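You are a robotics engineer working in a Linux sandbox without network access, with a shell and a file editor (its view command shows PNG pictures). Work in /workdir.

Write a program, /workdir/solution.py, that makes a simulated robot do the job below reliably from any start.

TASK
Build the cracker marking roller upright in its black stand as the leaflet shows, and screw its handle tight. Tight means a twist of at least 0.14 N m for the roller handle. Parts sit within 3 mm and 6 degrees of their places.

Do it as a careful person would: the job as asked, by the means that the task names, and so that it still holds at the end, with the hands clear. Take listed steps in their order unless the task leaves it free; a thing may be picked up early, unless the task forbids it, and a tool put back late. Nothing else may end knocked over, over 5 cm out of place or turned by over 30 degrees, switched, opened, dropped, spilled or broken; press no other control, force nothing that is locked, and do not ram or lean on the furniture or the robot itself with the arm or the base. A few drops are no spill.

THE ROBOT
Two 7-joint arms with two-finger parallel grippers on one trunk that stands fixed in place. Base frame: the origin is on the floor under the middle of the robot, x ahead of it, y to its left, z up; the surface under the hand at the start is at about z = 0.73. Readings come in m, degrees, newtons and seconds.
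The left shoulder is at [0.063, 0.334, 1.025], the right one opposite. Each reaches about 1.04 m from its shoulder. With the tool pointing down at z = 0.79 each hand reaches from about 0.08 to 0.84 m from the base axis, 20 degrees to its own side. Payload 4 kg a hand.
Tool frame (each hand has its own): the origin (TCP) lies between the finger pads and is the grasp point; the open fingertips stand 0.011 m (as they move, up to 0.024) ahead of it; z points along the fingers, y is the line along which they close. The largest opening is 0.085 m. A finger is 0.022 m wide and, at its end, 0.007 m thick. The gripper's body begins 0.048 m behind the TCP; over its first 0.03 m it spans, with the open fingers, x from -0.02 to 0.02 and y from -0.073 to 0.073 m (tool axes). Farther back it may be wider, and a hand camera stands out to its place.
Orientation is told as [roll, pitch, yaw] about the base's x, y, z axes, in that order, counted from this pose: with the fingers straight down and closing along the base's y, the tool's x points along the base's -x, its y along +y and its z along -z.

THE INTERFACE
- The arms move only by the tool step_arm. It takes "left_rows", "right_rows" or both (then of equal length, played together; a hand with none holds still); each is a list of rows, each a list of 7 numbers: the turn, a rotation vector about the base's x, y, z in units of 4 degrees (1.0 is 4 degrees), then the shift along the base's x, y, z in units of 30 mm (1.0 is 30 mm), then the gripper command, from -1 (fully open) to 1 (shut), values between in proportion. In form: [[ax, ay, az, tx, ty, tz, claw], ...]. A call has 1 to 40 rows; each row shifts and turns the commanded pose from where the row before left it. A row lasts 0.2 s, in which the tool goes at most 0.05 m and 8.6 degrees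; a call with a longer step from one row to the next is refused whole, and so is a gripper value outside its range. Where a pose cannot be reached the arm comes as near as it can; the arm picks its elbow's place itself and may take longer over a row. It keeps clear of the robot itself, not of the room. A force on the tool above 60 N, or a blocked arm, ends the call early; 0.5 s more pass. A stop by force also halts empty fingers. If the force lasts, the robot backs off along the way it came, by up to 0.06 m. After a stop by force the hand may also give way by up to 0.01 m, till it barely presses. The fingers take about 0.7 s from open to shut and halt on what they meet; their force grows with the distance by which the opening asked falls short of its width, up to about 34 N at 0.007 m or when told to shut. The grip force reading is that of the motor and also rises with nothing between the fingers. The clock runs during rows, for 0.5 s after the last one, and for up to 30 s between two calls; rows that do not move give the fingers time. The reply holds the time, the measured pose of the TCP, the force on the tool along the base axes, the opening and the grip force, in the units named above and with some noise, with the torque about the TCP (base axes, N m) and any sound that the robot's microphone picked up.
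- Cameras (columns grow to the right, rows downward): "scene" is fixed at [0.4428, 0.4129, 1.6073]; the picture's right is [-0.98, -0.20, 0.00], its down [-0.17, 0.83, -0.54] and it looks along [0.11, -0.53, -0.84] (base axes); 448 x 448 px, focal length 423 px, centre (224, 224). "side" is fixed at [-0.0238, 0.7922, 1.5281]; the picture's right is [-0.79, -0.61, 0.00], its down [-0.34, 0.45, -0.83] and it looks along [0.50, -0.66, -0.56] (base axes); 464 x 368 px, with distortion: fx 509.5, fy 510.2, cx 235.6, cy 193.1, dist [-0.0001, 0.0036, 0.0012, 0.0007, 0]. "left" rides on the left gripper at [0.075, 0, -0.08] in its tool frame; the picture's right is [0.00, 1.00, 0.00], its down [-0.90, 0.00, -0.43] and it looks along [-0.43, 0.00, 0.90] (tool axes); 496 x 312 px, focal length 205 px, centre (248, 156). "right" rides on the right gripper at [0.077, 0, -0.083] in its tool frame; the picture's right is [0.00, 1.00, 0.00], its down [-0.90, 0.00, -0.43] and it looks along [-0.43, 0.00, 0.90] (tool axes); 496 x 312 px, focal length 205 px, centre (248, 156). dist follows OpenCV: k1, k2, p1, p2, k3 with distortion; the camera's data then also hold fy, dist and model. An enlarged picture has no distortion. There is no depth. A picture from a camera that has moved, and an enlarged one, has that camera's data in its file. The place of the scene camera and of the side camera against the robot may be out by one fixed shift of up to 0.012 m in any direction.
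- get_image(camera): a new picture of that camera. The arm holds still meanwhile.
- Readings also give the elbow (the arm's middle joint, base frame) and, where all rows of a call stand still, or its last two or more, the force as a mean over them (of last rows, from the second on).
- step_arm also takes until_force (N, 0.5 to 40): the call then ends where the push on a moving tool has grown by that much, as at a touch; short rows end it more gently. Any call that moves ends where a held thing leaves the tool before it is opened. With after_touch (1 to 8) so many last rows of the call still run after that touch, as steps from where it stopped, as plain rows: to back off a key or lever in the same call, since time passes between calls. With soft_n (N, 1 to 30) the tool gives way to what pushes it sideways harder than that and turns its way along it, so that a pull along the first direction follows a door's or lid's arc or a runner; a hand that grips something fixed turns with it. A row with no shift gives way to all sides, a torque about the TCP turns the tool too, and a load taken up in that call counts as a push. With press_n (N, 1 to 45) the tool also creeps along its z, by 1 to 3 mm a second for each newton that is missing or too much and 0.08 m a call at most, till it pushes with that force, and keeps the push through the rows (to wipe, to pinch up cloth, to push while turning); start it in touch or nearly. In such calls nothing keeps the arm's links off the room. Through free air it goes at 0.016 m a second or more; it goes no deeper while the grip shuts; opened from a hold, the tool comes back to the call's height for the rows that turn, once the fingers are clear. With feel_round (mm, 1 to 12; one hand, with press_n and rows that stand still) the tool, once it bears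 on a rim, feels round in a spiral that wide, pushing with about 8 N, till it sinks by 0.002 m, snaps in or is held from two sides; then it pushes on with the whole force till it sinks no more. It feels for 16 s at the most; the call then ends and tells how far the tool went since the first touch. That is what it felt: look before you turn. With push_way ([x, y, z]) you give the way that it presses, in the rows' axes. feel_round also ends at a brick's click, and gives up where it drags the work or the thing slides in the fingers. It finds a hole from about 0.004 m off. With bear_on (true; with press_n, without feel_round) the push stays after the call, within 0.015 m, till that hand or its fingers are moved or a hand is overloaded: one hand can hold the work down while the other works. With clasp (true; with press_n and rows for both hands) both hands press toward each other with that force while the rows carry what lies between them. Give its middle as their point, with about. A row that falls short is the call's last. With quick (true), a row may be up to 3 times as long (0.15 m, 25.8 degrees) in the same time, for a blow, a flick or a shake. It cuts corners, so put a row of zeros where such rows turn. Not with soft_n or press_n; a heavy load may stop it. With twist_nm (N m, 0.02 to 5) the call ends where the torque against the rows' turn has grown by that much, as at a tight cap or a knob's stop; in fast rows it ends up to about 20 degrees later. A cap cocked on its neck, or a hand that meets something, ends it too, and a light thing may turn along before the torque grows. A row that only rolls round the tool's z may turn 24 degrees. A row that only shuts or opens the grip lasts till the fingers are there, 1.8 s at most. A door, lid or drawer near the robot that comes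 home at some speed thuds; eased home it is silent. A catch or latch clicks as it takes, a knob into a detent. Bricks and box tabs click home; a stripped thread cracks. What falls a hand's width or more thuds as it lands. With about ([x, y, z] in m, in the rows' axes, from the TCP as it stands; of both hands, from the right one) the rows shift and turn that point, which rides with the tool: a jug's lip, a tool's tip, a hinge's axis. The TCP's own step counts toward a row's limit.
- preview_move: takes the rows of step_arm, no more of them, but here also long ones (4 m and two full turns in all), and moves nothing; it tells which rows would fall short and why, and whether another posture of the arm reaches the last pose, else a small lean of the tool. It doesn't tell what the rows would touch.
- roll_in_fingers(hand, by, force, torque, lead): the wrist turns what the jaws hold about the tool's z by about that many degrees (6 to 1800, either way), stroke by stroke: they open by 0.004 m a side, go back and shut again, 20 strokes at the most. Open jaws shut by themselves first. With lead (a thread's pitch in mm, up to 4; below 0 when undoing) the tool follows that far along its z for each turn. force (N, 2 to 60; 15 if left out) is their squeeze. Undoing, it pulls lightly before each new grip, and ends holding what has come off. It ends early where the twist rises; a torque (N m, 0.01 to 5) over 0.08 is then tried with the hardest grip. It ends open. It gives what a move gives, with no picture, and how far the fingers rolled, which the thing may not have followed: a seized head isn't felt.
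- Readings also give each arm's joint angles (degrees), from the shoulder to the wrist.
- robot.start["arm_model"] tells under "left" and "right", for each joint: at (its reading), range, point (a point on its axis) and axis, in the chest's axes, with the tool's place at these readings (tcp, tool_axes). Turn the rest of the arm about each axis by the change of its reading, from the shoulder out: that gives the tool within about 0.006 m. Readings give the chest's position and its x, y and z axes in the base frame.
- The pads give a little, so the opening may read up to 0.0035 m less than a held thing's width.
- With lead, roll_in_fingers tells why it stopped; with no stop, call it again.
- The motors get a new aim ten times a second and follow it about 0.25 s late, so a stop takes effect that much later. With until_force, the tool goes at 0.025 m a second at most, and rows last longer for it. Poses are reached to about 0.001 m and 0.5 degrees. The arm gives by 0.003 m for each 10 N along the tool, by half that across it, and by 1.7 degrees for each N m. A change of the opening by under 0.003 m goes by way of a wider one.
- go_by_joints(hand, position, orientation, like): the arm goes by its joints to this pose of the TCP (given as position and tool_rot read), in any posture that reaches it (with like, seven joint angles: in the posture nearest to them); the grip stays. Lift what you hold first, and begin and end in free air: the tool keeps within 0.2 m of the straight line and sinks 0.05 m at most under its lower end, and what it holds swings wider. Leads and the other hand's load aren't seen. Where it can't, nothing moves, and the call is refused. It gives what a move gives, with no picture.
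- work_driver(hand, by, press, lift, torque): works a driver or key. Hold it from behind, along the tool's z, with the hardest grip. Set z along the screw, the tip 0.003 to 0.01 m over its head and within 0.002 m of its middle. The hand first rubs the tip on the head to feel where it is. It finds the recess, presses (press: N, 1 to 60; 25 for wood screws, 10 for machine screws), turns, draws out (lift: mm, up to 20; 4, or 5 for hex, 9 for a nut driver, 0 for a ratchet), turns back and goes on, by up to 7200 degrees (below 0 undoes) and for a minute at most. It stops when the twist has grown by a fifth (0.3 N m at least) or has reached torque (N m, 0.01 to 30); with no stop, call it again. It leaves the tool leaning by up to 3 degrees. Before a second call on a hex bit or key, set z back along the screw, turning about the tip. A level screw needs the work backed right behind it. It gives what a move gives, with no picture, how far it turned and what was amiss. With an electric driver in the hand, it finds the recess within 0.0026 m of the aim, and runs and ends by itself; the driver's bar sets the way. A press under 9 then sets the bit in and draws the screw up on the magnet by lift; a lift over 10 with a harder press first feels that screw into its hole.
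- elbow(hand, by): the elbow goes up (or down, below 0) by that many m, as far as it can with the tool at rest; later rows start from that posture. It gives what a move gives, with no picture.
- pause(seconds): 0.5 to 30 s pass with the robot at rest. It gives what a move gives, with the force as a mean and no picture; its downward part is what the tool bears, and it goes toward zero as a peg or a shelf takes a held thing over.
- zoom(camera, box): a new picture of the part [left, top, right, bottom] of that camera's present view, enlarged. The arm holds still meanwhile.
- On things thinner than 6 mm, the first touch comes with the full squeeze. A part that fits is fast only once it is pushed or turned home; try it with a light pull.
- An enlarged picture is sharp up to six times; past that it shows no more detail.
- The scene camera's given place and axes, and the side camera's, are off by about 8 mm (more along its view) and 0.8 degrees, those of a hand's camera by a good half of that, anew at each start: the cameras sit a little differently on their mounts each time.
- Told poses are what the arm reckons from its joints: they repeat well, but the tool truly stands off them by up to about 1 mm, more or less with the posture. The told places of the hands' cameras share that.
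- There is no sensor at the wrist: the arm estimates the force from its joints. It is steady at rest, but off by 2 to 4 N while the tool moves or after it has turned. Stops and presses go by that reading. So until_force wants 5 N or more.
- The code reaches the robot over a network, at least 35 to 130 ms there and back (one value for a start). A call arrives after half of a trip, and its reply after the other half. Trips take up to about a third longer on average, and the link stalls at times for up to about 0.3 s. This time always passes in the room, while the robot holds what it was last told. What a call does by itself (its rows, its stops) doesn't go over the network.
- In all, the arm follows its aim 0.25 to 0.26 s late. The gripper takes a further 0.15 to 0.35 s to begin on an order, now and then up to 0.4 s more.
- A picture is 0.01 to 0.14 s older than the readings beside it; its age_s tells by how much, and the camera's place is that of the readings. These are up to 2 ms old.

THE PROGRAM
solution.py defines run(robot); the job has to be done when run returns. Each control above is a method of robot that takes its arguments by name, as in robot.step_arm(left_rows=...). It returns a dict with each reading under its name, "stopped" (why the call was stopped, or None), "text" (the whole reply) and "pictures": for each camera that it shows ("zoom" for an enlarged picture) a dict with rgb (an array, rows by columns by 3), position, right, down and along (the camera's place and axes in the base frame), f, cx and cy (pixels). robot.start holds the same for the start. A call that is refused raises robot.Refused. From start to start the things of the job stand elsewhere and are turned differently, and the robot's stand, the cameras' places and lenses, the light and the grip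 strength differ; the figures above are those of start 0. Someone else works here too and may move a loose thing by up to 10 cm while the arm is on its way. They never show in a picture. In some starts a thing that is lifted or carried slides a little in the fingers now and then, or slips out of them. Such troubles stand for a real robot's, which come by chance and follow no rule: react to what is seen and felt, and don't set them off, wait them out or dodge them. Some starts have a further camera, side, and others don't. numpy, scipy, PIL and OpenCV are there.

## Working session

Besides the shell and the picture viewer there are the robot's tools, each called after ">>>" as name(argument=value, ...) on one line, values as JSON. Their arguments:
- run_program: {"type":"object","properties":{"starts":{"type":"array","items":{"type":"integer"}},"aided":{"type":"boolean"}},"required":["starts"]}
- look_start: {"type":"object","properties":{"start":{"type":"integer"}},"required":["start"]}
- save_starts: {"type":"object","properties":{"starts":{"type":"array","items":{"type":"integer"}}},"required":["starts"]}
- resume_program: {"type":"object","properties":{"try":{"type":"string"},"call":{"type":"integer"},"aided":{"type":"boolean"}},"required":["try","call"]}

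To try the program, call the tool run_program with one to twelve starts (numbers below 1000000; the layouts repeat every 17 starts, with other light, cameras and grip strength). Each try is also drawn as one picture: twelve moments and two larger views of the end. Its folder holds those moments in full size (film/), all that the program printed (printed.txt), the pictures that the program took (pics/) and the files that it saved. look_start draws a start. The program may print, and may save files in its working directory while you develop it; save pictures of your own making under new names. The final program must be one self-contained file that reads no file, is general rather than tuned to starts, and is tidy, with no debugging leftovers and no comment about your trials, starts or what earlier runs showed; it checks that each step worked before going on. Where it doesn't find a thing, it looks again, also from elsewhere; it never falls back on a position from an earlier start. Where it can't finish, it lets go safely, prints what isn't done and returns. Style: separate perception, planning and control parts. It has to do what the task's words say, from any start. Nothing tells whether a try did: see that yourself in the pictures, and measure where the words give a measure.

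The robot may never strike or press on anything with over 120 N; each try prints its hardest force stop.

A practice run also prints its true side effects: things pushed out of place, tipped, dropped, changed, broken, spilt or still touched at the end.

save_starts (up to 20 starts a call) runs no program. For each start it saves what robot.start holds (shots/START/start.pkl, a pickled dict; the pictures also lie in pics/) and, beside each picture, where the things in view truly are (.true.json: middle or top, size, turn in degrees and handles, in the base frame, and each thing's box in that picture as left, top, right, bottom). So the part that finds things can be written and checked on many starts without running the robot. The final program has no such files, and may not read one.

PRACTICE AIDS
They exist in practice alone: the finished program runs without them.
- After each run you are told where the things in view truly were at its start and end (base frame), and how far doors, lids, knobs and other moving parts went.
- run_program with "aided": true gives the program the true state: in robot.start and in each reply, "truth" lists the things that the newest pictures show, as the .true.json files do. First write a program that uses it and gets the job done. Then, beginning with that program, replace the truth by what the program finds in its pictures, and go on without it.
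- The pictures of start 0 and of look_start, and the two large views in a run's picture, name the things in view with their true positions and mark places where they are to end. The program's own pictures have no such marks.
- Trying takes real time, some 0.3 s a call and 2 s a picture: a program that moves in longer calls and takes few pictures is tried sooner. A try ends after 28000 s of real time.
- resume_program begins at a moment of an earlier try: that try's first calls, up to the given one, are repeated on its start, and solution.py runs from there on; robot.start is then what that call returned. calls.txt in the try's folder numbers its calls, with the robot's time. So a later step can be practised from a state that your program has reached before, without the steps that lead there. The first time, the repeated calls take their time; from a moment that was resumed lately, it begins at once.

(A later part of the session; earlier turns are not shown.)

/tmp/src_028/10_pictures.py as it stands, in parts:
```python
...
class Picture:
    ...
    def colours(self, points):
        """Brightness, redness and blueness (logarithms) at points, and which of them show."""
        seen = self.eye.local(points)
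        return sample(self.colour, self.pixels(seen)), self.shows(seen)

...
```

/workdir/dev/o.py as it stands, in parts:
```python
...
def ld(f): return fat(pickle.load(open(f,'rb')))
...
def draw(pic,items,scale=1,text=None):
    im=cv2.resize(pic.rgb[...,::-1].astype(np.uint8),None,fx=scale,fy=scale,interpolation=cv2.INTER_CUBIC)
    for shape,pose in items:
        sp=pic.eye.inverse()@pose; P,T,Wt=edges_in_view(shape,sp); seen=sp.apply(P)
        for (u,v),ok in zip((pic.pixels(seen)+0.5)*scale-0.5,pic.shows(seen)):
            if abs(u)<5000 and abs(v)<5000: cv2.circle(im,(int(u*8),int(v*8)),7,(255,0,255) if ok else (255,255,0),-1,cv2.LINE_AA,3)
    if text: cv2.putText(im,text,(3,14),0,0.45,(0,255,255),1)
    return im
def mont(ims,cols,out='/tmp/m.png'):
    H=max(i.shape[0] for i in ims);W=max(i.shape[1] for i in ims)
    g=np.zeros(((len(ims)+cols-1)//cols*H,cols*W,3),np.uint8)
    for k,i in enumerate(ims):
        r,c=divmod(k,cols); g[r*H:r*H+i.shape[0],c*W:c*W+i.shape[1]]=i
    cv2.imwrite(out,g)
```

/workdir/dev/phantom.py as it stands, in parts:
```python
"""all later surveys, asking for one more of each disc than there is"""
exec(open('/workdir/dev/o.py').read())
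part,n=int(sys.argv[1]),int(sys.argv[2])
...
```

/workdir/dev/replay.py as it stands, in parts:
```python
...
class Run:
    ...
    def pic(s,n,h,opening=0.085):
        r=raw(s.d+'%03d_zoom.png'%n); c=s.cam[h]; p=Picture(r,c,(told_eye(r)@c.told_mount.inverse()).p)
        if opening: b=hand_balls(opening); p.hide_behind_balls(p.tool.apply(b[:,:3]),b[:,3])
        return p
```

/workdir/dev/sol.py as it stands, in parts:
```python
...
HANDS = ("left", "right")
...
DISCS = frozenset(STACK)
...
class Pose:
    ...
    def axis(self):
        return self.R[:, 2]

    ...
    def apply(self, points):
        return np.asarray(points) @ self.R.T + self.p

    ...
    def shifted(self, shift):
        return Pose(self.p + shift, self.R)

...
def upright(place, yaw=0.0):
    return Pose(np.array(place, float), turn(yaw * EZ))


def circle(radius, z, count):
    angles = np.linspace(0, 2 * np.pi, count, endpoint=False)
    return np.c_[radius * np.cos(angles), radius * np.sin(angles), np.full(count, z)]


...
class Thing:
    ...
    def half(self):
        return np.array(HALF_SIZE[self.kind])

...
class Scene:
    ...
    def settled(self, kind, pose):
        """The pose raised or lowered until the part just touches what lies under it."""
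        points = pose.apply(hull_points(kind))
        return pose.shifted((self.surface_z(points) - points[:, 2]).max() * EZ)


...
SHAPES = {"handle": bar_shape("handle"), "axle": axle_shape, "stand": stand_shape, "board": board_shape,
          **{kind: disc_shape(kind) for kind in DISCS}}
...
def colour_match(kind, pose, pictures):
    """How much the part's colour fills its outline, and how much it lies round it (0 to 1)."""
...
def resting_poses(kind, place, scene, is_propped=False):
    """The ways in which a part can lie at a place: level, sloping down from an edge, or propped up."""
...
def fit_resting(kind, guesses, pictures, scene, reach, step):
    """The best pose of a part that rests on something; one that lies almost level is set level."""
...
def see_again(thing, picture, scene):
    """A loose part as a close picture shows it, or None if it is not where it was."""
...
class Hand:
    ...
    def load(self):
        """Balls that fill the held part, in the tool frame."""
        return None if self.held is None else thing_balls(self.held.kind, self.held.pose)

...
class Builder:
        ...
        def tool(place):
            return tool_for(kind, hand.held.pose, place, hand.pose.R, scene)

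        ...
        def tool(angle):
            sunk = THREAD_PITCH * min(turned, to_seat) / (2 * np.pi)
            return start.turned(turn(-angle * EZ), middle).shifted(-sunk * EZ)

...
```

```bash
cd /workdir && ls runs/029_start4007/pics | grep zoom.png | tr '\n' ' '; echo; sed -n '150,300p' runs/029_start4007/calls.txt | cut -c1-80 | awk '{printf "%s; ", $0}'
```

```text
001_zoom.png 009_zoom.png 010_zoom.png 014_zoom.png 015_zoom.png 021_zoom.png 022_zoom.png 026_zoom.png 027_zoom.png 037_zoom.png 048_zoom.png 050_zoom.png 060_zoom.png 071_zoom.png 077_zoom.png 080_zoom.png 082_zoom.png 090_zoom.png 097_zoom.png 103_zoom.png 107_zoom.png 110_zoom.png 119_zoom.png 125_zoom.png 130_zoom.png 134_zoom.png 136_zoom.png 143_zoom.png 150_zoom.png 155_zoom.png 158_zoom.png 160_zoom.png 169_zoom.png 175_zoom.png 181_zoom.png 184_zoom.png 186_zoom.png 193_zoom.png 201_zoom.png 204_zoom.png 208_zoom.png 213_zoom.png 216_zoom.png 226_zoom.png 230_zoom.png 233_zoom.png 238_zoom.png 242_zoom.png 248_zoom.png 251_zoom.png 256_zoom.png 260_zoom.png 270_zoom.png 273_zoom.png 276_zoom.png 282_zoom.png 285_zoom.png 295_zoom.png 298_zoom.png 302_zoom.png 307_zoom.png 310_zoom.png 320_zoom.png 324_zoom.png 327_zoom.png 333_zoom.png 336_zoom.png 342_zoom.png 345_zoom.png 350_zoom.png 353_zoom.png 359_zoom.png 362_zoom.png 367_zoom.png 370_zoom.png 374_zoom.png 377_zoom.png 382_zoom.png 385_zoom.png 390_zoom.png 394_zoom.png 399_zoom.png 402_zoom.png 408_zoom.png 411_zoom.png 416_zoom.png 420_zoom.png 425_zoom.png 428_zoom.png 431_zoom.png 434_zoom.png 
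150 330.3 s step_arm; 151 330.4 s zoom; 152 334.6 s go_by_joints; 153 335.7 s step_arm; 154 335.8 s zoom; 155 337.9 s step_arm; 156 338.0 s zoom; 157 339.7 s step_arm; 158 341.0 s step_arm; 159 345.6 s step_arm; 160 347.4 s step_arm; 161 349.1 s step_arm; 162 349.2 s zoom; 163 356.7 s step_arm; 164 358.2 s go_by_joints; 165 362.7 s go_by_joints; 166 364.9 s go_by_joints; 167 366.1 s step_arm; 168 367.2 s step_arm; 169 367.3 s zoom; 170 373.7 s go_by_joints; 171 374.8 s step_arm; 172 374.9 s zoom; 173 384.1 s go_by_joints; 174 385.3 s step_arm; 175 385.3 s zoom; 176 389.1 s go_by_joints; 177 390.2 s step_arm; 178 392.5 s go_by_joints; 179 393.7 s step_arm; 180 393.7 s zoom; 181 398.3 s go_by_joints; 182 399.5 s step_arm; 183 399.6 s zoom; 184 422.5 s step_arm; 185 427.9 s go_by_joints; 186 429.1 s step_arm; 187 431.7 s go_by_joints; 188 434.2 s go_by_joints; 189 436.4 s go_by_joints; 190 437.6 s step_arm; 191 438.8 s step_arm; 192 438.8 s zoom; 193 445.7 s go_by_joints; 194 446.9 s step_arm; 195 446.9 s zoom; 196 456.3 s go_by_joints; 197 457.4 s step_arm; 198 457.5 s zoom; 199 461.5 s go_by_joints; 200 462.6 s step_arm; 201 464.9 s go_by_joints; 202 466.1 s step_arm; 203 466.2 s zoom; 204 470.7 s go_by_joints; 205 471.8 s step_arm; 206 471.9 s zoom; 207 502.6 s go_by_joints; 208 503.7 s step_arm; 209 509.9 s go_by_joints; 210 511.1 s step_arm; 211 511.2 s zoom; 212 519.9 s go_by_joints; 213 521.0 s step_arm; 214 521.1 s zoom; 215 525.0 s go_by_joints; 216 526.1 s step_arm; 217 527.5 s go_by_joints; 218 528.7 s step_arm; 219 528.7 s zoom; 220 534.4 s go_by_joints; 221 535.5 s step_arm; 222 535.6 s zoom; 223 556.9 s step_arm; 224 562.0 s go_by_joints; 225 563.1 s step_arm; 226 565.8 s go_by_joints; 227 568.2 s go_by_joints; 228 570.4 s go_by_joints; 229 571.6 s step_arm; 230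 572.7 s step_arm; 231 572.8 s zoom; 232 579.6 s go_by_joints; 233 580.7 s step_arm; 234 580.8 s zoom; 235 589.8 s go_by_joints; 236 591.0 s step_arm; 237 591.0 s zoom; 238 594.9 s go_by_joints; 239 596.1 s step_arm; 240 597.8 s go_by_joints; 241 598.9 s step_arm; 242 599.0 s zoom; 243 604.5 s go_by_joints; 244 605.7 s step_arm; 245 605.7 s zoom; 246 634.0 s step_arm; 247 639.5 s go_by_joints; 248 640.7 s step_arm; 249 643.3 s go_by_joints; 250 646.0 s go_by_joints; 251 648.2 s go_by_joints; 252 649.4 s step_arm; 253 650.5 s step_arm; 254 650.6 s zoom; 255 657.6 s go_by_joints; 256 658.7 s step_arm; 257 658.8 s zoom; 258 667.8 s go_by_joints; 259 669.0 s step_arm; 260 669.0 s zoom; 261 673.1 s go_by_joints; 262 674.2 s step_arm; 263 676.0 s go_by_joints; 264 677.2 s step_arm; 265 677.2 s zoom; 266 683.1 s go_by_joints; 267 684.2 s step_arm; 268 684.4 s zoom; 269 710.3 s step_arm; 270 715.7 s go_by_joints; 271 716.8 s step_arm; 272 719.3 s go_by_joints; 273 721.9 s go_by_joints; 274 724.1 s go_by_joints; 275 725.3 s step_arm; 276 726.5 s step_arm; 277 726.5 s zoom; 278 729.2 s go_by_joints; 279 734.0 s go_by_joints; 280 735.2 s step_arm; 281 735.2 s zoom; 282 743.9 s go_by_joints; 283 745.0 s step_arm; 284 745.1 s zoom; 285 749.4 s go_by_joints; 286 750.5 s step_arm; 287 753.7 s go_by_joints; 288 754.9 s step_arm; 289 754.9 s zoom; 290 758.5 s go_by_joints; 291 759.7 s step_arm; 292 759.8 s zoom; 293 784.6 s go_by_joints; 294 785.8 s step_arm; 295 792.6 s go_by_joints; 296 793.8 s step_arm; 297 793.8 s zoom; 298 802.5 s go_by_joints; 299 803.6 s step_arm; 300 803.7 s zoom; 
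```

```bash
cd /workdir && cat > /tmp/v.py <<'E'
exec(open('/workdir/dev/o.py').read())
run=sys.argv[1]; ns=[int(a) for a in sys.argv[3:]]
ims=[]
for n in ns:
    im=cv2.imread('/workdir/runs/%s/pics/%03d_zoom.png'%(run,n)); s=330/max(im.shape[:2]); im=cv2.resize(im,None,fx=s,fy=s,interpolation=cv2.INTER_AREA)
    cv2.putText(im,str(n),(3,14),0,0.5,(0,255,255),1); ims.append(im)
mont(ims,int(sys.argv[2]))
E
python3 /tmp/v.py 029_start4007 4 193 201 204 208 213 216 226 230 233 238 242 248 251 256 260 270
```

```text
(no output)
```

View /tmp/m.png

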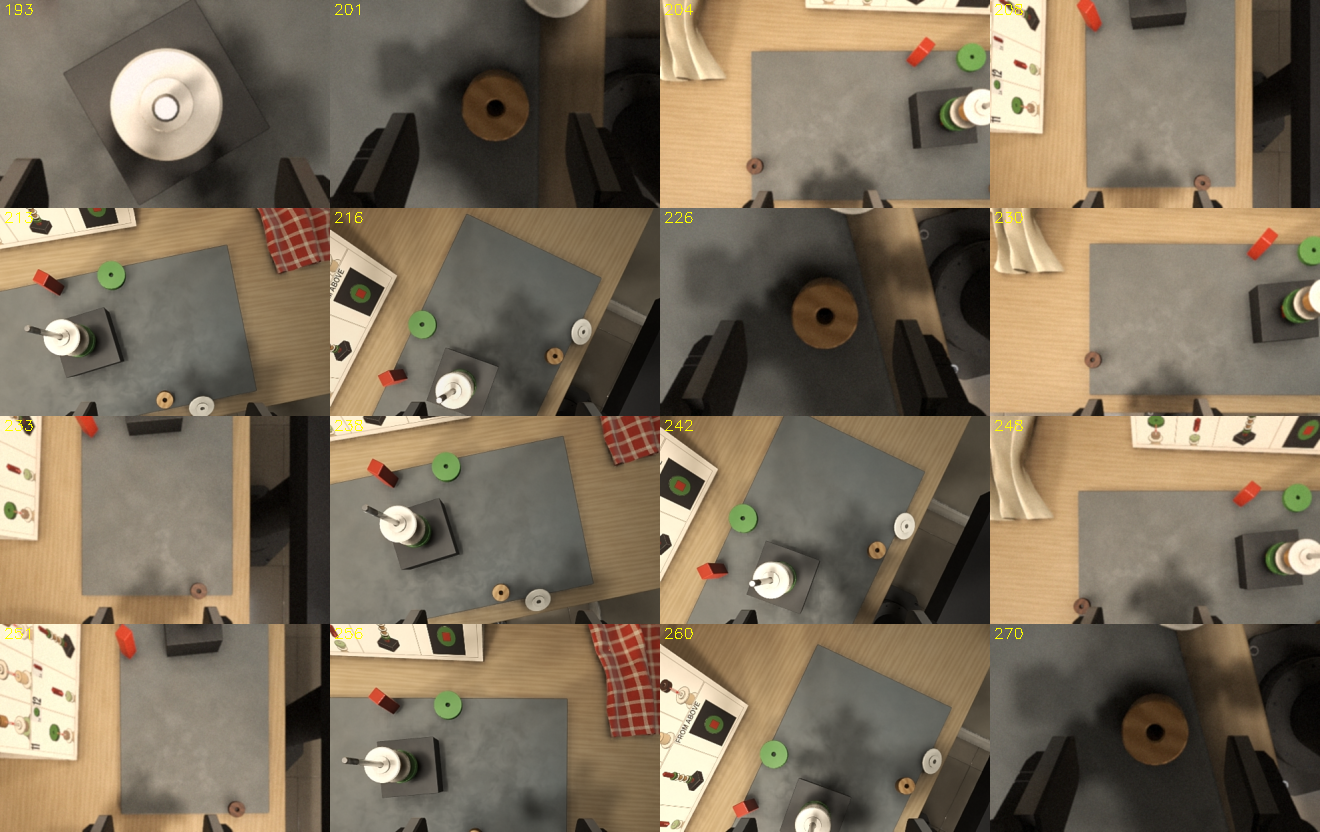

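```bash
cd /workdir && cat src/10_pictures.py | head -150; cat > /tmp/r.py <<'E'
exec(open('/workdir/dev/replay.py').read())
R=Run('029_start4007',pickle.load(open('/workdir/shots/4007/start.pkl','rb')))
sc=R.scene
for n in (201,226,270,295,320):
    p=R.pic(n,'right',0.055)
    th=Thing('long spacer',upright([0.345,-0.223,0.751]))
    g=[th.pose,*resting_poses(th.kind,th.pose.p,sc)]
    s,pose=fit_resting(th.kind,g,[p],sc,0.015,0.003)
    print(n,round(s,2),pose.p,pose.axis,colour_match(th.kind,pose,[p]))
    c,_=p.colours(pose.apply(circle(0.010,0.0125,12))); print('   ',c.mean(0))
E
python3 /tmp/r.py
```

```text
# ======================================================================================
# Perception: pictures, and the edges that known shapes show in them
# ======================================================================================

# From the logarithms of red, green and blue to a colour: brightness, redness and blueness.
TO_COLOUR = np.array([[1 / 3, 1 / 3, 1 / 3], [1, -1, 0], [0, -1, 1]])


def sample(image, pixels):
    """The image's values at any array of (column, row) places."""
    flat = np.asarray(pixels, np.float32).reshape(-1, 2)
    padded = np.pad(flat, ((0, -len(flat) % 256), (0, 0))).reshape(-1, 256, 2)
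    values = cv2.remap(image, padded, None, cv2.INTER_LINEAR, borderMode=cv2.BORDER_REPLICATE)
    return values.reshape(-1, *image.shape[2:])[:len(flat)].reshape(pixels.shape[:-1] + image.shape[2:])


def told_eye(raw):
    axes = np.column_stack([raw["right"], raw["down"], raw["along"]])
    return Pose(np.array(raw["position"], float), Rotation.from_matrix(axes).as_matrix())


class Camera:
    """A camera: where it is told to sit in its tool's frame, where it truly sits, and its tint."""

    def __init__(self, raw, tool):
        self.told_mount = self.mount = tool.inverse() @ told_eye(raw)
        self.f, self.centre = raw["f"], np.array([raw["cx"], raw["cy"]])
        self.size = np.array(raw["rgb"].shape[1::-1])
        self.grey = np.zeros(3, np.float32)

    def shown_colour(self, colour):
        """How a colour, counted against grey, shows once all that is brighter than white is cut off."""
        logs = np.linalg.solve(TO_COLOUR, colour + self.grey)
        return TO_COLOUR @ np.minimum(logs, np.log(255 + 10)) - self.grey

    def box_around(self, points, radius):
        """The part of the view to enlarge for balls round points given in the tool frame."""
        seen = self.mount.local(np.atleast_2d(points))
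        middles = self.centre + self.f * seen[:, :2] / seen[:, 2:]
        radii = (self.f * np.array(radius) * np.linalg.norm(seen, axis=1) / seen[:, 2] ** 2)[:, None]
        low, high = (middles - radii).min(0).clip(0), (middles + radii).max(0).clip(None, self.size)
        half = np.clip(((high - low) / 2 / self.size).max(), 0.085, 0.5) * self.size
        middle = np.clip((low + high) / 2, half, self.size - half)
        return np.round([*(middle - half), *(middle + half)])


class Picture:
    """One image of a camera. Points given in the camera's frame are called 'seen'."""

    def __init__(self, raw, camera, tcp):
        self.camera = camera
        self.tool = Pose(tcp, told_eye(raw).R @ camera.told_mount.R.T)
        self.f, self.centre = raw["f"], np.array([raw["cx"], raw["cy"]]) - 0.5
        self.rgb = np.asarray(raw["rgb"], np.float32)
        self.size = np.array(self.rgb.shape[1::-1])
        self.log = np.log(self.rgb + 10)
        self.colour = (self.log @ TO_COLOUR.T).astype(np.float32) - camera.grey
        self._directions = {}
        self.hidden_beyond = np.full(self.rgb.shape[:2], 10, np.float32)

    @property
    def eye(self):
        return self.tool @ self.camera.mount

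    def in_tool_frame(self):
        """The same picture for poses that are given in the tool frame."""
        picture = copy(self)
        picture.tool = Pose(np.zeros(3))
        return picture

    def hide_behind_balls(self, centres, radii):
        depths, seen = self.hidden_beyond.copy(), self.eye.local(centres)
        for k in np.argsort(-seen[:, 2]):
            if seen[k, 2] > 0.03:
                middle = tuple(int(v) for v in self.pixels(seen[k]))
                radius = int(self.f * (radii[k] + 0.001) / seen[k, 2])
                cv2.circle(depths, middle, radius, float(seen[k, 2]), -1)
        self.hidden_beyond = np.minimum(self.hidden_beyond, depths)

    def hide_within(self, points):
        """Leave out all that lies within the outline round these points."""
        outline = cv2.convexHull(self.pixels(self.eye.local(points)).astype(np.int32))
        cv2.fillConvexPoly(self.hidden_beyond, outline, 0)

    def take_for_grey(self, points):
        """Count colours from now on against the typical colour at these points."""
        colours, shown = self.colours(points)
        if shown.any():
            self.colour -= np.median(colours[shown], 0)
            self.camera.grey = (self.log[0, 0] @ TO_COLOUR.T - self.colour[0, 0]).astype(np.float32)

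    def ray(self, pixel):
        return self.eye.R @ np.append((np.array(pixel) - self.centre) / self.f, 1)

    def pixels(self, seen):
        return self.centre + self.f * seen[..., :2] / np.maximum(seen[..., 2:], 0.01)

    def shows(self, seen):
        """Which points lie within the picture and are not hidden by the hand or its load."""
        pixels = self.pixels(seen)
        inside = np.all((pixels > 2) & (pixels < self.size - 3), -1)
        column, row = np.moveaxis(np.clip(pixels, 0, self.size - 1).astype(int), -1, 0)
        return inside & (seen[..., 2] > 0.02) & (seen[..., 2] < self.hidden_beyond[row, column])

    def normals(self, seen, tangents):
        along = unit(self.pixels(seen + 1e-3 * tangents) - self.pixels(seen))
        return np.stack([-along[..., 1], along[..., 0]], -1)

    def colours(self, points):
        """Brightness, redness and blueness (logarithms) at points, and which of them show."""
        seen = self.eye.local(points)
        return sample(self.colour, self.pixels(seen)), self.shows(seen)

    def _gradients(self, image, blur):
        """Steps in brightness and in colour, across the columns and across the rows."""
        gain = np.array([1, 1.2, 1.2]) * 2.5 * np.hypot(blur, 0.8) / 8
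        smooth = cv2.GaussianBlur((image @ TO_COLOUR.T * gain).astype(np.float32), (0, 0), blur)
        return cv2.Sobel(smooth, cv2.CV_32F, 1, 0), cv2.Sobel(smooth, cv2.CV_32F, 0, 1)

    def agreement(self, pixels, normals, blur):
        """Near 1 where a clear edge lies across the normal, 0 on plain ground, below 0 along it."""
        level = max(0, round(2 * np.log2(blur / 0.8)))
        if level not in self._directions:
            gx, gy = self._gradients(self.log, 0.8 * 2 ** (level / 2))
            xx, yy, xy = (gx * gx).sum(-1), (gy * gy).sum(-1), (gx * gy).sum(-1)
            self._directions[level] = np.dstack([xx - yy, 2 * xy]) / (xx + yy + 0.12 ** 2)[..., None]
        doubled = np.stack([normals[..., 0] ** 2 - normals[..., 1] ** 2,
                            2 * normals[..., 0] * normals[..., 1]], -1)
        return (sample(self._directions[level], pixels) * doubled).sum(-1)

    def nearest_edges(self, pixels, normals, reach):
        """How far along each normal the most likely edge lies, and how clear it is (0 to 1)."""
        if "steps" not in self._directions:
            self._directions["steps"] = self._gradients(np.sqrt(self.rgb + 10) / 6, 0.8)
        offsets = np.arange(-2 * reach - 1, 2 * reach + 1.1, 0.5)
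        places = pixels[:, None] + offsets[:, None] * normals[:, None]
        gx, gy = (sample(image, places) for image in self._directions["steps"])
        nx, ny = normals[:, None, :1], normals[:, None, 1:]
        across = np.linalg.norm(gx * nx + gy * ny, axis=-1)
        along = np.linalg.norm(gy * nx - gx * ny, axis=-1)
        before, at, after = across[:, :-2], across[:, 1:-1], across[:, 2:]
        clear = (at > before) * (at >= after) * at ** 2 / (at ** 2 + 4 * along[:, 1:-1] ** 2 + 0.15 ** 2)
        best = np.arange(len(pixels)), np.argmax(clear * np.exp(-(offsets[1:-1] / reach) ** 2 / 2), 1)
        between = (before - after)[best] / np.minimum((before - 2 * at + after)[best], -1e-6) / 4
        return offsets[1:-1][best[1]] + np.clip(between, -0.25, 0.25), clear[best]


# A shape is a function from the eye's place, in the shape's frame, to the edges that it then
# shows: rows of a point, the edge's direction there, and a weight.

201 0.85 [ 0.3539 -0.2164  0.7524] [-0.0278 -0.2482  0.9683] (np.float32(0.056773882), np.float32(0.0007858149))
    [-0.694   0.323  -0.4163]
226 0.76 [ 0.3545 -0.2209  0.751 ] [-0.  0.  1.] (np.float32(0.08108749), np.float32(0.002375199))
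    [-0.5854  0.3254 -0.4084]
270 0.74 [ 0.3546 -0.2209  0.751 ] [ 0. -0.  1.] (np.float32(0.046343412), np.float32(0.0017549618))
    [-0.7004  0.3283 -0.4108]
295 0.76 [ 0.3548 -0.2208  0.751 ] [-0.  0.  1.] (np.float32(0.07253036), np.float32(0.0019417731))
    [-0.6231  0.3225 -0.4157]
320 0.76 [ 0.3546 -0.221   0.751 ] [-0.  0.  1.] (np.float32(0.056706257), np.float32(0.0019167076))
    [-0.6771  0.3287 -0.4011]
```

```bash
cd /workdir && python3 - <<'E'
import json
for s in (4007,1007,9017):
    j=json.load(open('shots/%d/pics/000_scene.true.json'%s))
    L=j if isinstance(j,list) else j.get('things',j)
    for t in L:
        if 'spacer' in str(t.get('name','')): print(s,{k:v for k,v in t.items() if k!='box'})
E
cat runs/029_start1007/printed.txt runs/029_start9017/printed.txt; for r in 1007 9017; do ls runs/029_start$r/pics | grep zoom.png | cut -c1-3 | tr '\n' ' '; echo; done; cat /tmp/ag.py; sed -n 1,120p src/00_head.py
```

```text
4007 {'name': 'short spacer', 'centre': [0.394, 0.289, 0.746], 'size': [0.034, 0.034, 0.012], 'yaw': -165.0, 'tilt': 0, 'foot_top_z': [0.74, 0.752]}
4007 {'name': 'long spacer', 'centre': [0.345, -0.223, 0.751], 'size': [0.034, 0.034, 0.022], 'yaw': 7.0, 'tilt': 0, 'foot_top_z': [0.74, 0.762]}
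4007 {'name': 'long spacer', 'centre': [0.576, 0.012, 0.751], 'size': [0.034, 0.034, 0.022], 'yaw': 98.0, 'tilt': 0, 'foot_top_z': [0.74, 0.762]}
4007 {'name': 'short spacer', 'centre': [0.47, -0.263, 0.746], 'size': [0.034, 0.034, 0.012], 'yaw': 145.0, 'tilt': 0, 'foot_top_z': [0.74, 0.752]}
1007 {'name': 'short spacer', 'centre': [0.663, -0.062, 0.746], 'size': [0.034, 0.034, 0.012], 'yaw': -179.0, 'tilt': 0, 'foot_top_z': [0.74, 0.752]}
1007 {'name': 'long spacer', 'centre': [0.7, -0.168, 0.747], 'size': [0.034, 0.034, 0.022], 'yaw': 76.0, 'tilt': 29, 'foot_top_z': [0.727, 0.767]}
1007 {'name': 'long spacer', 'centre': [0.361, 0.133, 0.748], 'size': [0.034, 0.034, 0.022], 'yaw': -18.0, 'tilt': 32, 'foot_top_z': [0.727, 0.768]}
1007 {'name': 'short spacer', 'centre': [0.528, -0.485, 0.741], 'size': [0.034, 0.034, 0.012], 'yaw': -149.0, 'tilt': 19, 'foot_top_z': [0.728, 0.754]}
9017 {'name': 'short spacer', 'centre': [0.664, 0.246, 0.746], 'size': [0.034, 0.034, 0.012], 'yaw': 59.0, 'tilt': 0, 'foot_top_z': [0.74, 0.752]}
9017 {'name': 'long spacer', 'centre': [0.739, -0.203, 0.748], 'size': [0.034, 0.034, 0.022], 'yaw': 99.0, 'tilt': 31, 'foot_top_z': [0.728, 0.767]}
9017 {'name': 'long spacer', 'centre': [0.72, -0.086, 0.751], 'size': [0.034, 0.034, 0.022], 'yaw': -113.0, 'tilt': 0, 'foot_top_z': [0.74, 0.762]}
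9017 {'name': 'short spacer', 'centre': [0.426, -0.324, 0.746], 'size': [0.034, 0.034, 0.012], 'yaw': -5.0, 'tilt': 0, 'foot_top_z': [0.74, 0.752]}
Step 1: the axle is in place.
Step 2: the guide ring is in place.
Step 3: the short spacer is in place.
Step 4: the marking wheel is in place.
Step 5: the long spacer is in place.
Step 6: the marking wheel is in place.
With the long spacer: the long spacer is no longer where it was.
Step 7: the long spacer is in place.
Step 8: the marking wheel is in place.
Step 9: the short spacer is in place.
Step 10: the guide ring is in place.
The handle bears a twist of 0.65 N m.
Step 11: the handle is in place.
The roller is built.
Step 1: the axle is in place.
Step 2: the guide ring is in place.
With the short spacer: the fingers shut to 0.000 m, which is not the short spacer.
Step 3: the short spacer is in place.
Step 4: the marking wheel is in place.
Step 5: the long spacer is in place.
Step 6: the marking wheel is in place.
With the long spacer: the long spacer is no longer where it was.
With the long spacer: the long spacer is no longer where it was.
Step 7: the long spacer is in place.
Step 8: the marking wheel is in place.
With the short spacer: the short spacer has left the fingers.
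Step 9: the short spacer is in place.
With the guide ring: the guide ring has left the fingers.
Step 10: the guide ring is in place.
The handle bears a twist of 0.38 N m.
Step 11: the handle is in place.
The roller is built.
001 009 010 014 015 021 022 026 027 038 048 050 060 066 072 076 078 088 096 102 106 109 117 123 129 132 134 143 151 157 160 162 171 179 185 188 190 197 206 213 216 221 225 231 236 239 241 248 254 260 263 265 273 280 285 289 291 300 305 312 315 317 325 334 341 343 461 
001 009 010 014 015 021 022 026 027 037 050 052 060 070 076 079 082 091 097 110 114 119 123 129 135 138 140 149 154 160 163 165 172 177 184 187 189 198 203 209 212 214 223 229 236 239 245 248 254 262 265 270 273 279 284 290 293 301 307 312 315 317 325 332 343 347 352 355 360 366 369 371 379 384 390 397 400 405 409 414 419 422 424 432 438 443 460 481 489 492 609 
exec(open('/workdir/dev/o.py').read())
n=bad=0
for f in sorted(glob.glob('/workdir/runs/025_*/ov/*see_again.pkl'))[int(sys.argv[1])::2]:
    thing,pic,scene=ld(f); tag=os.path.basename(f)[:-4]
    was='None' not in open(os.path.dirname(f)+'/../log.txt').read().split('# '+tag)[1].split('\n')[0]
    now=see_again(thing,pic,scene) is not None; n+=1
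    if was!=now: print(f[14:],thing.kind,was,now)
print(n,'close looks')
"""Build the cracker marking roller upright in its stand and screw its handle tight.

The file has five parts: the things and their geometry, perception (hand cameras),
planning (postures, routes, grasps), control (the robot's calls) and the job itself.
Lengths are in metres, angles in radians unless a name says otherwise.
"""
from copy import copy
from dataclasses import dataclass, field, replace
from itertools import product
from typing import NamedTuple

import cv2
import numpy as np
from scipy.spatial.transform import Rotation

# ======================================================================================
# Things and geometry
# ======================================================================================

HANDS = ("left", "right")
EX, EY, EZ = np.eye(3)
DEG = np.pi / 180

# The leaflet's steps 3 to 11, from the axle's grip upward. The handle comes last.
STACK = ("guide ring", "short spacer", "marking wheel", "long spacer", "marking wheel",
         "long spacer", "marking wheel", "short spacer", "guide ring")
STEPS = ("axle", *STACK, "handle")

# Half sizes in each thing's own frame; z is its axis. The axle's frame lies in the middle
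# of its red grip with z toward the thread, the handle's z points away from its hole.
HALF_SIZE = {
    "guide ring": (0.029, 0.029, 0.005),
    "short spacer": (0.017, 0.017, 0.006),
    "long spacer": (0.017, 0.017, 0.011),
    "marking wheel": (0.027, 0.027, 0.006),
    "handle": (0.012, 0.012, 0.030),
    "axle": (0.012, 0.012, 0.030),
    "rod": (0.004, 0.004, 0.070),
    "stand": (0.055, 0.055, 0.020),
    "board": (0.160, 0.360, 0.005),
}
DISCS = frozenset(STACK)
BORE_RADIUS = 0.0045
HUB_RADIUS = 0.013
WHEEL_RIM_HALF = 0.001
RIM_CHAMFER, BORE_CHAMFER, WHEEL_BEVEL = 0.0008, 0.001, 0.0013
BAR_ROUNDING = {"axle": 0.004, "handle": 0.0022}
ROD_RADIUS, ROD_LENGTH = HALF_SIZE["rod"][0], 2 * HALF_SIZE["rod"][2]
ROD_CHAMFER = 0.001
SOCKET_HALF = 0.0128
SOCKET_DEPTH = 0.034
THREAD_PITCH, THREAD_LENGTH = 0.00125, 0.020
HANDLE_LEAD_IN = 0.010    # how far the handle slides onto the rod before the thread takes
HANDLE_TURNS = 4          # from there to its seat
LEAFLET_WIDTH, LEAFLET_HEIGHT = 0.42, 0.265
LEAFLET_LEAN = 30 * DEG
TABLE_Z = 0.730
BOARD_Z = TABLE_Z + 2 * HALF_SIZE["board"][2]
AHEAD = np.array([0.5, 0, BOARD_Z])    # a place that both hands reach with ease

MAX_OPENING = 0.085
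PAD_HALF_WIDTH, PAD_LENGTH, PAD_THICKNESS = 0.011, 0.0375, 0.0065
WITHDRAW = 0.06
SCREW_STROKE = 90 * DEG
FINGERS_DOWN = np.diag([-1.0, 1.0, -1.0])


class Trouble(Exception):
    """A step did not work; the text says what was seen or felt."""


class Refusal(Trouble):
    """The robot would not make a move, and nothing has moved."""


def unit(v):
    v = np.asarray(v, float)
    return v / np.maximum(np.linalg.norm(v, axis=-1, keepdims=True), 1e-12)


def turn(rotation_vector):
    return Rotation.from_rotvec(rotation_vector).as_matrix()


def turn_between(start, end):
    """The rotation vector, in base axes, that takes orientation start to orientation end."""
    return Rotation.from_matrix(end @ np.swapaxes(start, -1, -2)).as_rotvec()


def angle_between(a, b):
    return float(np.arccos(np.clip(unit(a) @ unit(b), -1, 1)))


def swing(a, b):
    """The smallest rotation that takes direction a to direction b."""
    axis = np.cross(a, b)
    if np.linalg.norm(axis) < 1e-9:
        axis = np.cross(a, EX if abs(unit(a)[0]) < 0.9 else EY)
    return turn(unit(axis) * angle_between(a, b))


def hand_rotation(yaw, lean):
    """Fingers down, leaned so that the camera's side rises, then turned about the vertical."""
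    return turn(yaw * EZ) @ turn(lean * EY) @ FINGERS_DOWN


def fingertip_reach(opening):
    """How far the fingertips stand ahead of the TCP; they swing on parallel links."""
    link = 0.0571
    return 0.024 - 0.9 * (link - np.sqrt(link ** 2 - (opening / 2 - 0.0046) ** 2))


def grip_width(kind):
    return 2 * HALF_SIZE[kind][0]


def open_width(kind):
    """The opening with which the fingers go round a part."""
    return grip_width(kind) + (0.014 if kind == "rod" else 0.02)
```

```bash
cd /workdir && cat > /tmp/r.py <<'E'
exec(open('/workdir/dev/replay.py').read())
R=Run('029_start4007',pickle.load(open('/workdir/shots/4007/start.pkl','rb')))
sc=R.scene
ims=[]
for n in (201,226,270):
  for h in HANDS:
    p=R.pic(n,h,0.055)
    th=Thing('long spacer',upright([0.345,-0.223,0.751]))
    g=[th.pose,*resting_poses(th.kind,th.pose.p,sc)]
    s,pose=fit_resting(th.kind,g,[p],sc,0.015,0.003)
    print(n,h,round(s,2),pose.p,pose.axis,colour_match(th.kind,pose,[p]),p.tool.p)
    c,_=p.colours(pose.apply(circle(0.010,0.011,12))); print('   ',c.mean(0), R.cam[h].grey)
    c,_=p.colours(pose.apply(circle(0.024,-0.011,12))); print('   round',np.median(c,0))
    ims.append(draw(p,[(SHAPES[th.kind],pose)],1,h))
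mont(ims,2)
E
python3 /tmp/r.py; cat runs/029_start4007/pics/201_zoom.json; cat runs/029_start4007/pics/000_left.json;  cat runs/029_start4007/pics/000_right.json; python3 /tmp/v.py 029_start1007 4 197 206 213 216 221 225 231; cp /tmp/m.png /tmp/m1.png;  python3 /tmp/v.py 029_start9017 4 223 229 236 239 245 248 254 262 265 270 273 279;
```

```text
201 left 0.79 [ 0.3448 -0.2228  0.751 ] [-0.  0.  1.] (np.float32(0.04183946), np.float32(0.00014269489)) [ 0.3449 -0.2197  0.829 ]
    [-0.793   0.2738 -0.3861] [ 4.9014  0.0608 -0.1106]
   round [-1.155   0.0044  0.0072]
201 right 0.85 [ 0.3539 -0.2164  0.7524] [-0.0278 -0.2482  0.9683] (np.float32(0.056773882), np.float32(0.0007858149)) [ 0.3461 -0.2195  0.8297]
    [-0.6993  0.324  -0.4198] [ 4.8047  0.0133 -0.0783]
   round [-1.1401  0.0367 -0.0234]
226 left 0.78 [ 0.3448 -0.2228  0.751 ] [-0.  0.  1.] (np.float32(0.07274561), np.float32(0.0007484488)) [ 0.3463 -0.2205  0.8288]
    [-0.6903  0.278  -0.3765] [ 4.9014  0.0608 -0.1106]
   round [-1.1313 -0.0051 -0.0016]
226 right 0.76 [ 0.3545 -0.2209  0.751 ] [-0.  0.  1.] (np.float32(0.08108749), np.float32(0.002375199)) [ 0.3475 -0.2206  0.8295]
    [-0.5972  0.3241 -0.4147] [ 4.8047  0.0133 -0.0783]
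   round [-1.0119  0.0361 -0.0226]
270 left 0.76 [ 0.3447 -0.2228  0.751 ] [-0.  0.  1.] (np.float32(0.039650194), np.float32(0.0004492905)) [ 0.3458 -0.2204  0.8285]
    [-0.783   0.2762 -0.3729] [ 4.9014  0.0608 -0.1106]
   round [-1.2045 -0.0033 -0.0304]
270 right 0.74 [ 0.3546 -0.2209  0.751 ] [ 0. -0.  1.] (np.float32(0.046343412), np.float32(0.0017549618)) [ 0.347  -0.2204  0.8291]
    [-0.6969  0.3226 -0.417 ] [ 4.8047  0.0133 -0.0783]
   round [-1.1129  0.0448 -0.0411]
{"position": [0.3447, -0.2634, 0.934], "right": [-1.0, -0.0007, -0.0005], "down": [-0.0008, 0.9953, 0.097], "along": [0.0005, 0.097, -0.9953], "f": 515.4, "cx": 261.8, "cy": 80.5, "age_s": 0.034}{"position": [0.4587, 0.0923, 1.1008], "right": [-0.0002, 1.0, 0.0008], "down": [0.9027, -0.0002, 0.4303], "along": [0.4303, 0.0009, -0.9027], "f": 204.9, "cx": 248.0, "cy": 156.0, "age_s": 0.025}{"position": [0.4209, -0.3801, 1.0847], "right": [-0.0004, 1.0, 0.0002], "down": [0.9023, 0.0003, 0.4311], "along": [0.4311, 0.0003, -0.9023], "f": 204.9, "cx": 248.0, "cy": 156.0, "age_s": 0.026}
```

View /tmp/m1.png

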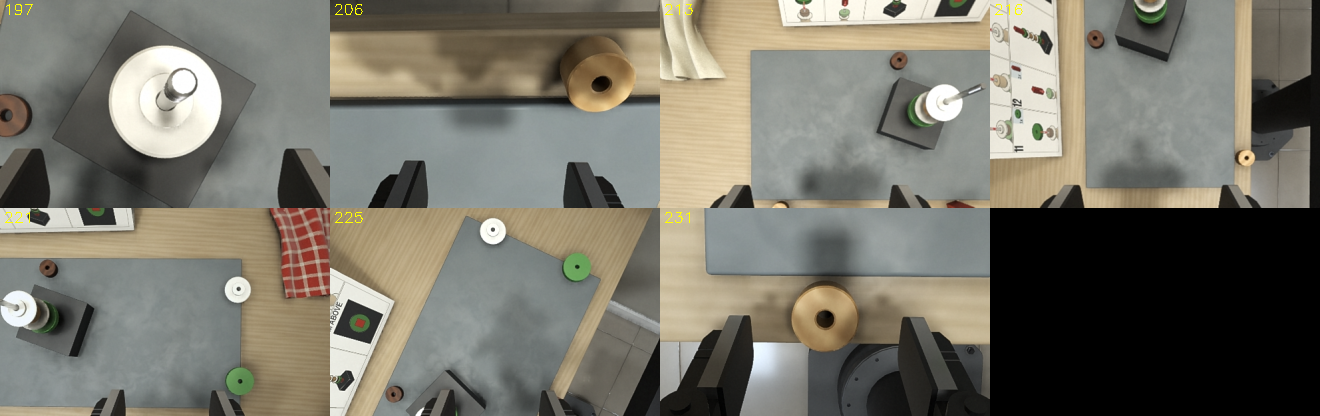

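View /tmp/m.png

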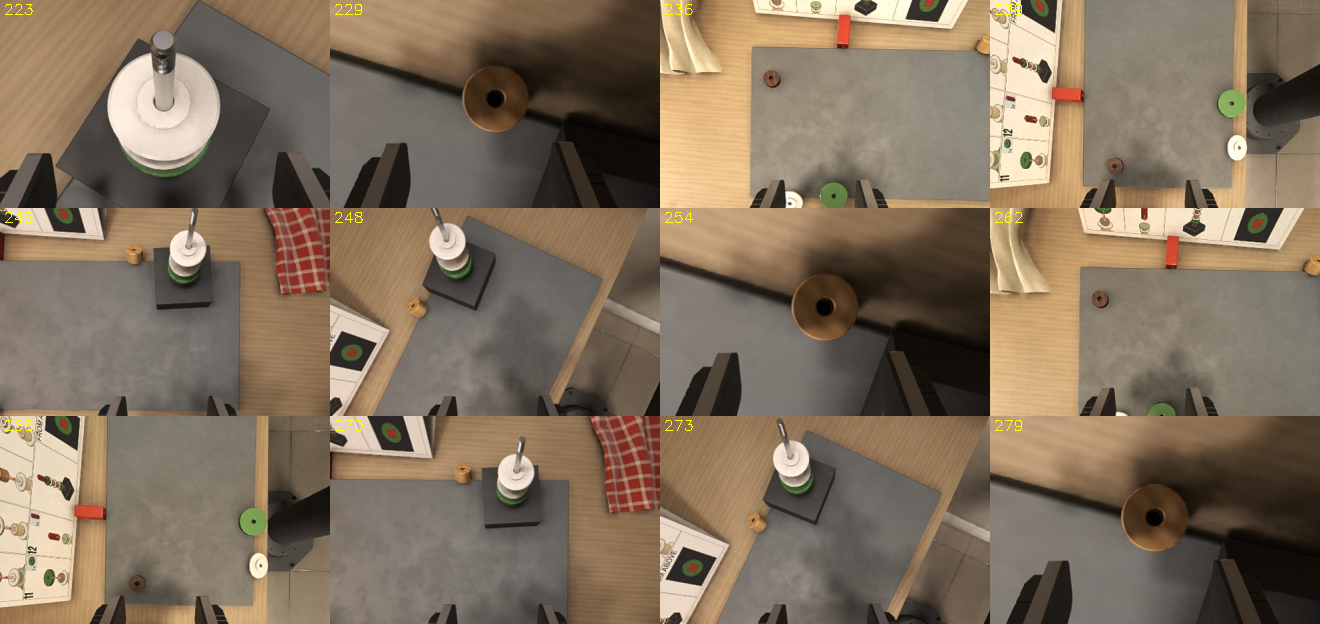

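```bash
cd /workdir && cat > /tmp/cl.py <<'E'
exec(open('/workdir/dev/o.py').read())
rows=[]
fs=sorted(glob.glob('/workdir/runs/025_*/ov/*see_again.pkl'))[int(sys.argv[1])::2]
rng=np.random.default_rng(1)
for f in fs:
    thing,pic,scene=ld(f)
    def ev(kind,pose):
        g=[pose,*resting_poses(kind,pose.p,scene)]
        s,p=fit_resting(kind,g,[pic],scene,0.015,0.003)
        i,a=colour_match(kind,p,[pic])
        old=pic.colour; pic.colour=old+np.float32([0.9,0,0]); i2,a2=colour_match(kind,p,[pic]); pic.colour=old
        return float(s),float(i),float(a),float(i2),float(a2),float(abs(p.axis[2]))
    rows.append((f,thing.kind,'true',*ev(thing.kind,thing.pose)))
    a=rng.uniform(0,6.28); d=2*thing.half[0]+0.012 if thing.kind in DISCS else 0.05
    rows.append((f,thing.kind,'moved',*ev(thing.kind,scene.settled(thing.kind,thing.pose.shifted(d*np.array([np.cos(a),np.sin(a),0]))))))
    other={'long spacer':'short spacer','short spacer':'long spacer','guide ring':'marking wheel','marking wheel':'guide ring'}.get(thing.kind)
    if other: rows.append((f,other,'wrong',*ev(other,scene.settled(other,thing.pose))))
pickle.dump(rows,open('/tmp/cl%s.pkl'%sys.argv[1],'wb'))
E
(python3 /tmp/cl.py 0 & python3 /tmp/cl.py 1; wait); python3 - <<'E'
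import pickle,numpy as np
R=pickle.load(open('/tmp/cl0.pkl','rb'))+pickle.load(open('/tmp/cl1.pkl','rb'))
np.set_printoptions(precision=2,suppress=True,linewidth=200)
for k in sorted({r[1] for r in R}):
    for c in ('true','moved','wrong'):
        A=np.array([r[3:] for r in R if r[1]==k and r[2]==c])
        if not len(A): continue
        print(k,c,len(A)); 
        o=np.argsort(A[:,0]); o=o[:5] if c=='true' else o[::-1][:4]
        print('   by score:',*A[o])
        if c=='true': print('   by inside:',*A[np.argsort(A[:,1])[:4]])
E
```

```text
axle true 13
   by score: [0.82 0.69 0.01 0.41 0.   0.  ] [0.83 0.69 0.01 0.37 0.01 0.  ] [0.83 0.68 0.01 0.37 0.01 0.  ] [0.84 0.62 0.01 0.18 0.   0.  ] [0.85 0.63 0.01 0.26 0.   0.  ]
   by inside: [0.89 0.46 0.02 0.51 0.01 0.  ] [0.87 0.6  0.01 0.5  0.02 0.  ] [0.84 0.62 0.01 0.18 0.   0.  ] [0.85 0.63 0.01 0.26 0.   0.  ]
axle moved 13
   by score: [0.47 0.54 0.03 0.1  0.03 0.  ] [0.47 0.25 0.3  0.11 0.19 0.  ] [0.43 0.01 0.11 0.02 0.12 0.  ] [0.4  0.03 0.21 0.08 0.24 0.  ]
guide ring true 21
   by score: [0.88 0.47 0.   0.64 0.   1.  ] [0.89 0.5  0.   0.74 0.   1.  ] [0.89 0.57 0.   0.58 0.   1.  ] [0.9  0.91 0.   0.34 0.   1.  ] [0.9  0.63 0.   0.7  0.   1.  ]
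   by inside: [0.92 0.4  0.   0.69 0.   1.  ] [0.88 0.47 0.   0.64 0.   1.  ] [0.91 0.49 0.   0.51 0.01 1.  ] [0.89 0.5  0.   0.74 0.   1.  ]
guide ring moved 21
   by score: [0.34 0.   0.   0.   0.   0.84] [0.31 0.   0.   0.   0.   0.76] [0.22 0.   0.   0.   0.01 0.8 ] [0.22 0.   0.19 0.   0.07 1.  ]
guide ring wrong 34
   by score: [0.95 0.   0.   0.   0.   0.88] [0.94 0.   0.   0.   0.   1.  ] [0.93 0.   0.   0.   0.   0.9 ] [0.92 0.   0.   0.   0.   0.91]
handle true 13
   by score: [0.84 0.61 0.06 0.4  0.03 0.  ] [0.87 0.65 0.06 0.45 0.05 0.  ] [0.92 0.59 0.05 0.5  0.03 1.  ] [0.92 0.3  0.02 0.85 0.01 1.  ] [0.92 0.36 0.01 0.87 0.01 1.  ]
   by inside: [0.97 0.3  0.03 0.33 0.02 1.  ] [0.92 0.3  0.02 0.85 0.01 1.  ] [0.95 0.32 0.02 0.85 0.01 1.  ] [0.92 0.36 0.01 0.87 0.01 1.  ]
handle moved 13
   by score: [0.58 0.1  0.17 0.03 0.12 0.02] [0.48 0.01 0.01 0.   0.   0.99] [0.43 0.01 0.12 0.   0.24 0.  ] [0.37 0.06 0.11 0.04 0.11 1.  ]
long spacer true 26
   by score: [0.06 0.12 0.14 0.08 0.08 0.  ] [0.1  0.2  0.19 0.18 0.13 0.76] [0.11 0.21 0.07 0.06 0.11 0.  ] [0.79 0.23 0.   0.51 0.   1.  ] [0.84 0.52 0.   0.32 0.09 1.  ]
   by inside: [0.06 0.12 0.14 0.08 0.08 0.  ] [0.1  0.2  0.19 0.18 0.13 0.76] [0.11 0.21 0.07 0.06 0.11 0.  ] [0.89 0.22 0.07 0.57 0.26 0.86]
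long spacer moved 26
   by score: [0.53 0.   0.05 0.01 0.01 0.13] [0.46 0.   0.03 0.   0.26 0.  ] [0.44 0.17 0.16 0.32 0.36 0.18] [0.38 0.   0.   0.   0.   0.  ]
long spacer wrong 27
   by score: [0.91 0.03 0.   0.07 0.   1.  ] [0.91 0.03 0.   0.08 0.   1.  ] [0.91 0.05 0.01 0.08 0.03 1.  ] [0.9  0.01 0.   0.1  0.   1.  ]
marking wheel true 34
   by score: [0.78 0.68 0.11 0.06 0.33 1.  ] [0.81 0.94 0.09 0.05 0.61 1.  ] [0.81 0.72 0.07 0.1  0.61 1.  ] [0.82 0.9  0.21 0.05 0.82 1.  ] [0.82 0.33 0.06 0.37 0.39 0.89]
   by inside: [0.82 0.17 0.03 0.5  0.45 1.  ] [0.85 0.22 0.02 0.6  0.7  1.  ] [0.85 0.29 0.01 0.48 0.6  1.  ] [0.82 0.33 0.06 0.37 0.39 0.89]
marking wheel moved 34
   by score: [0.25 0.08 0.04 0.18 0.07 0.8 ] [0.22 0.06 0.17 0.61 0.27 0.95] [0.21 0.01 0.02 0.05 0.59 0.86] [0.18 0.1  0.09 0.04 0.36 0.83]
marking wheel wrong 21
   by score: [0.82 0.   0.09 0.   0.43 0.99] [0.79 0.   0.13 0.   0.59 0.99] [0.79 0.   0.06 0.   0.67 1.  ] [0.79 0.   0.06 0.   0.9  0.99]
short spacer true 27
   by score: [0.73 0.69 0.06 0.36 0.05 1.  ] [0.76 0.86 0.2  0.42 0.02 0.97] [0.78 0.47 0.02 0.87 0.01 1.  ] [0.78 0.54 0.02 0.28 0.01 1.  ] [0.78 0.71 0.05 0.45 0.04 1.  ]
   by inside: [0.82 0.43 0.02 0.59 0.02 1.  ] [0.92 0.46 0.02 0.23 0.01 1.  ] [0.87 0.47 0.02 0.73 0.01 1.  ] [0.82 0.47 0.18 0.83 0.09 0.82]
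short spacer moved 27
   by score: [0.59 0.26 0.26 0.11 0.08 0.14] [0.58 0.08 0.01 0.08 0.   0.08] [0.48 0.11 0.14 0.11 0.02 0.  ] [0.48 0.29 0.04 0.04 0.   0.18]
short spacer wrong 26
   by score: [0.94 0.21 0.02 0.01 0.01 0.99] [0.94 0.38 0.13 0.05 0.08 0.99] [0.93 0.21 0.03 0.01 0.01 0.99] [0.92 0.14 0.16 0.   0.03 0.99]
```

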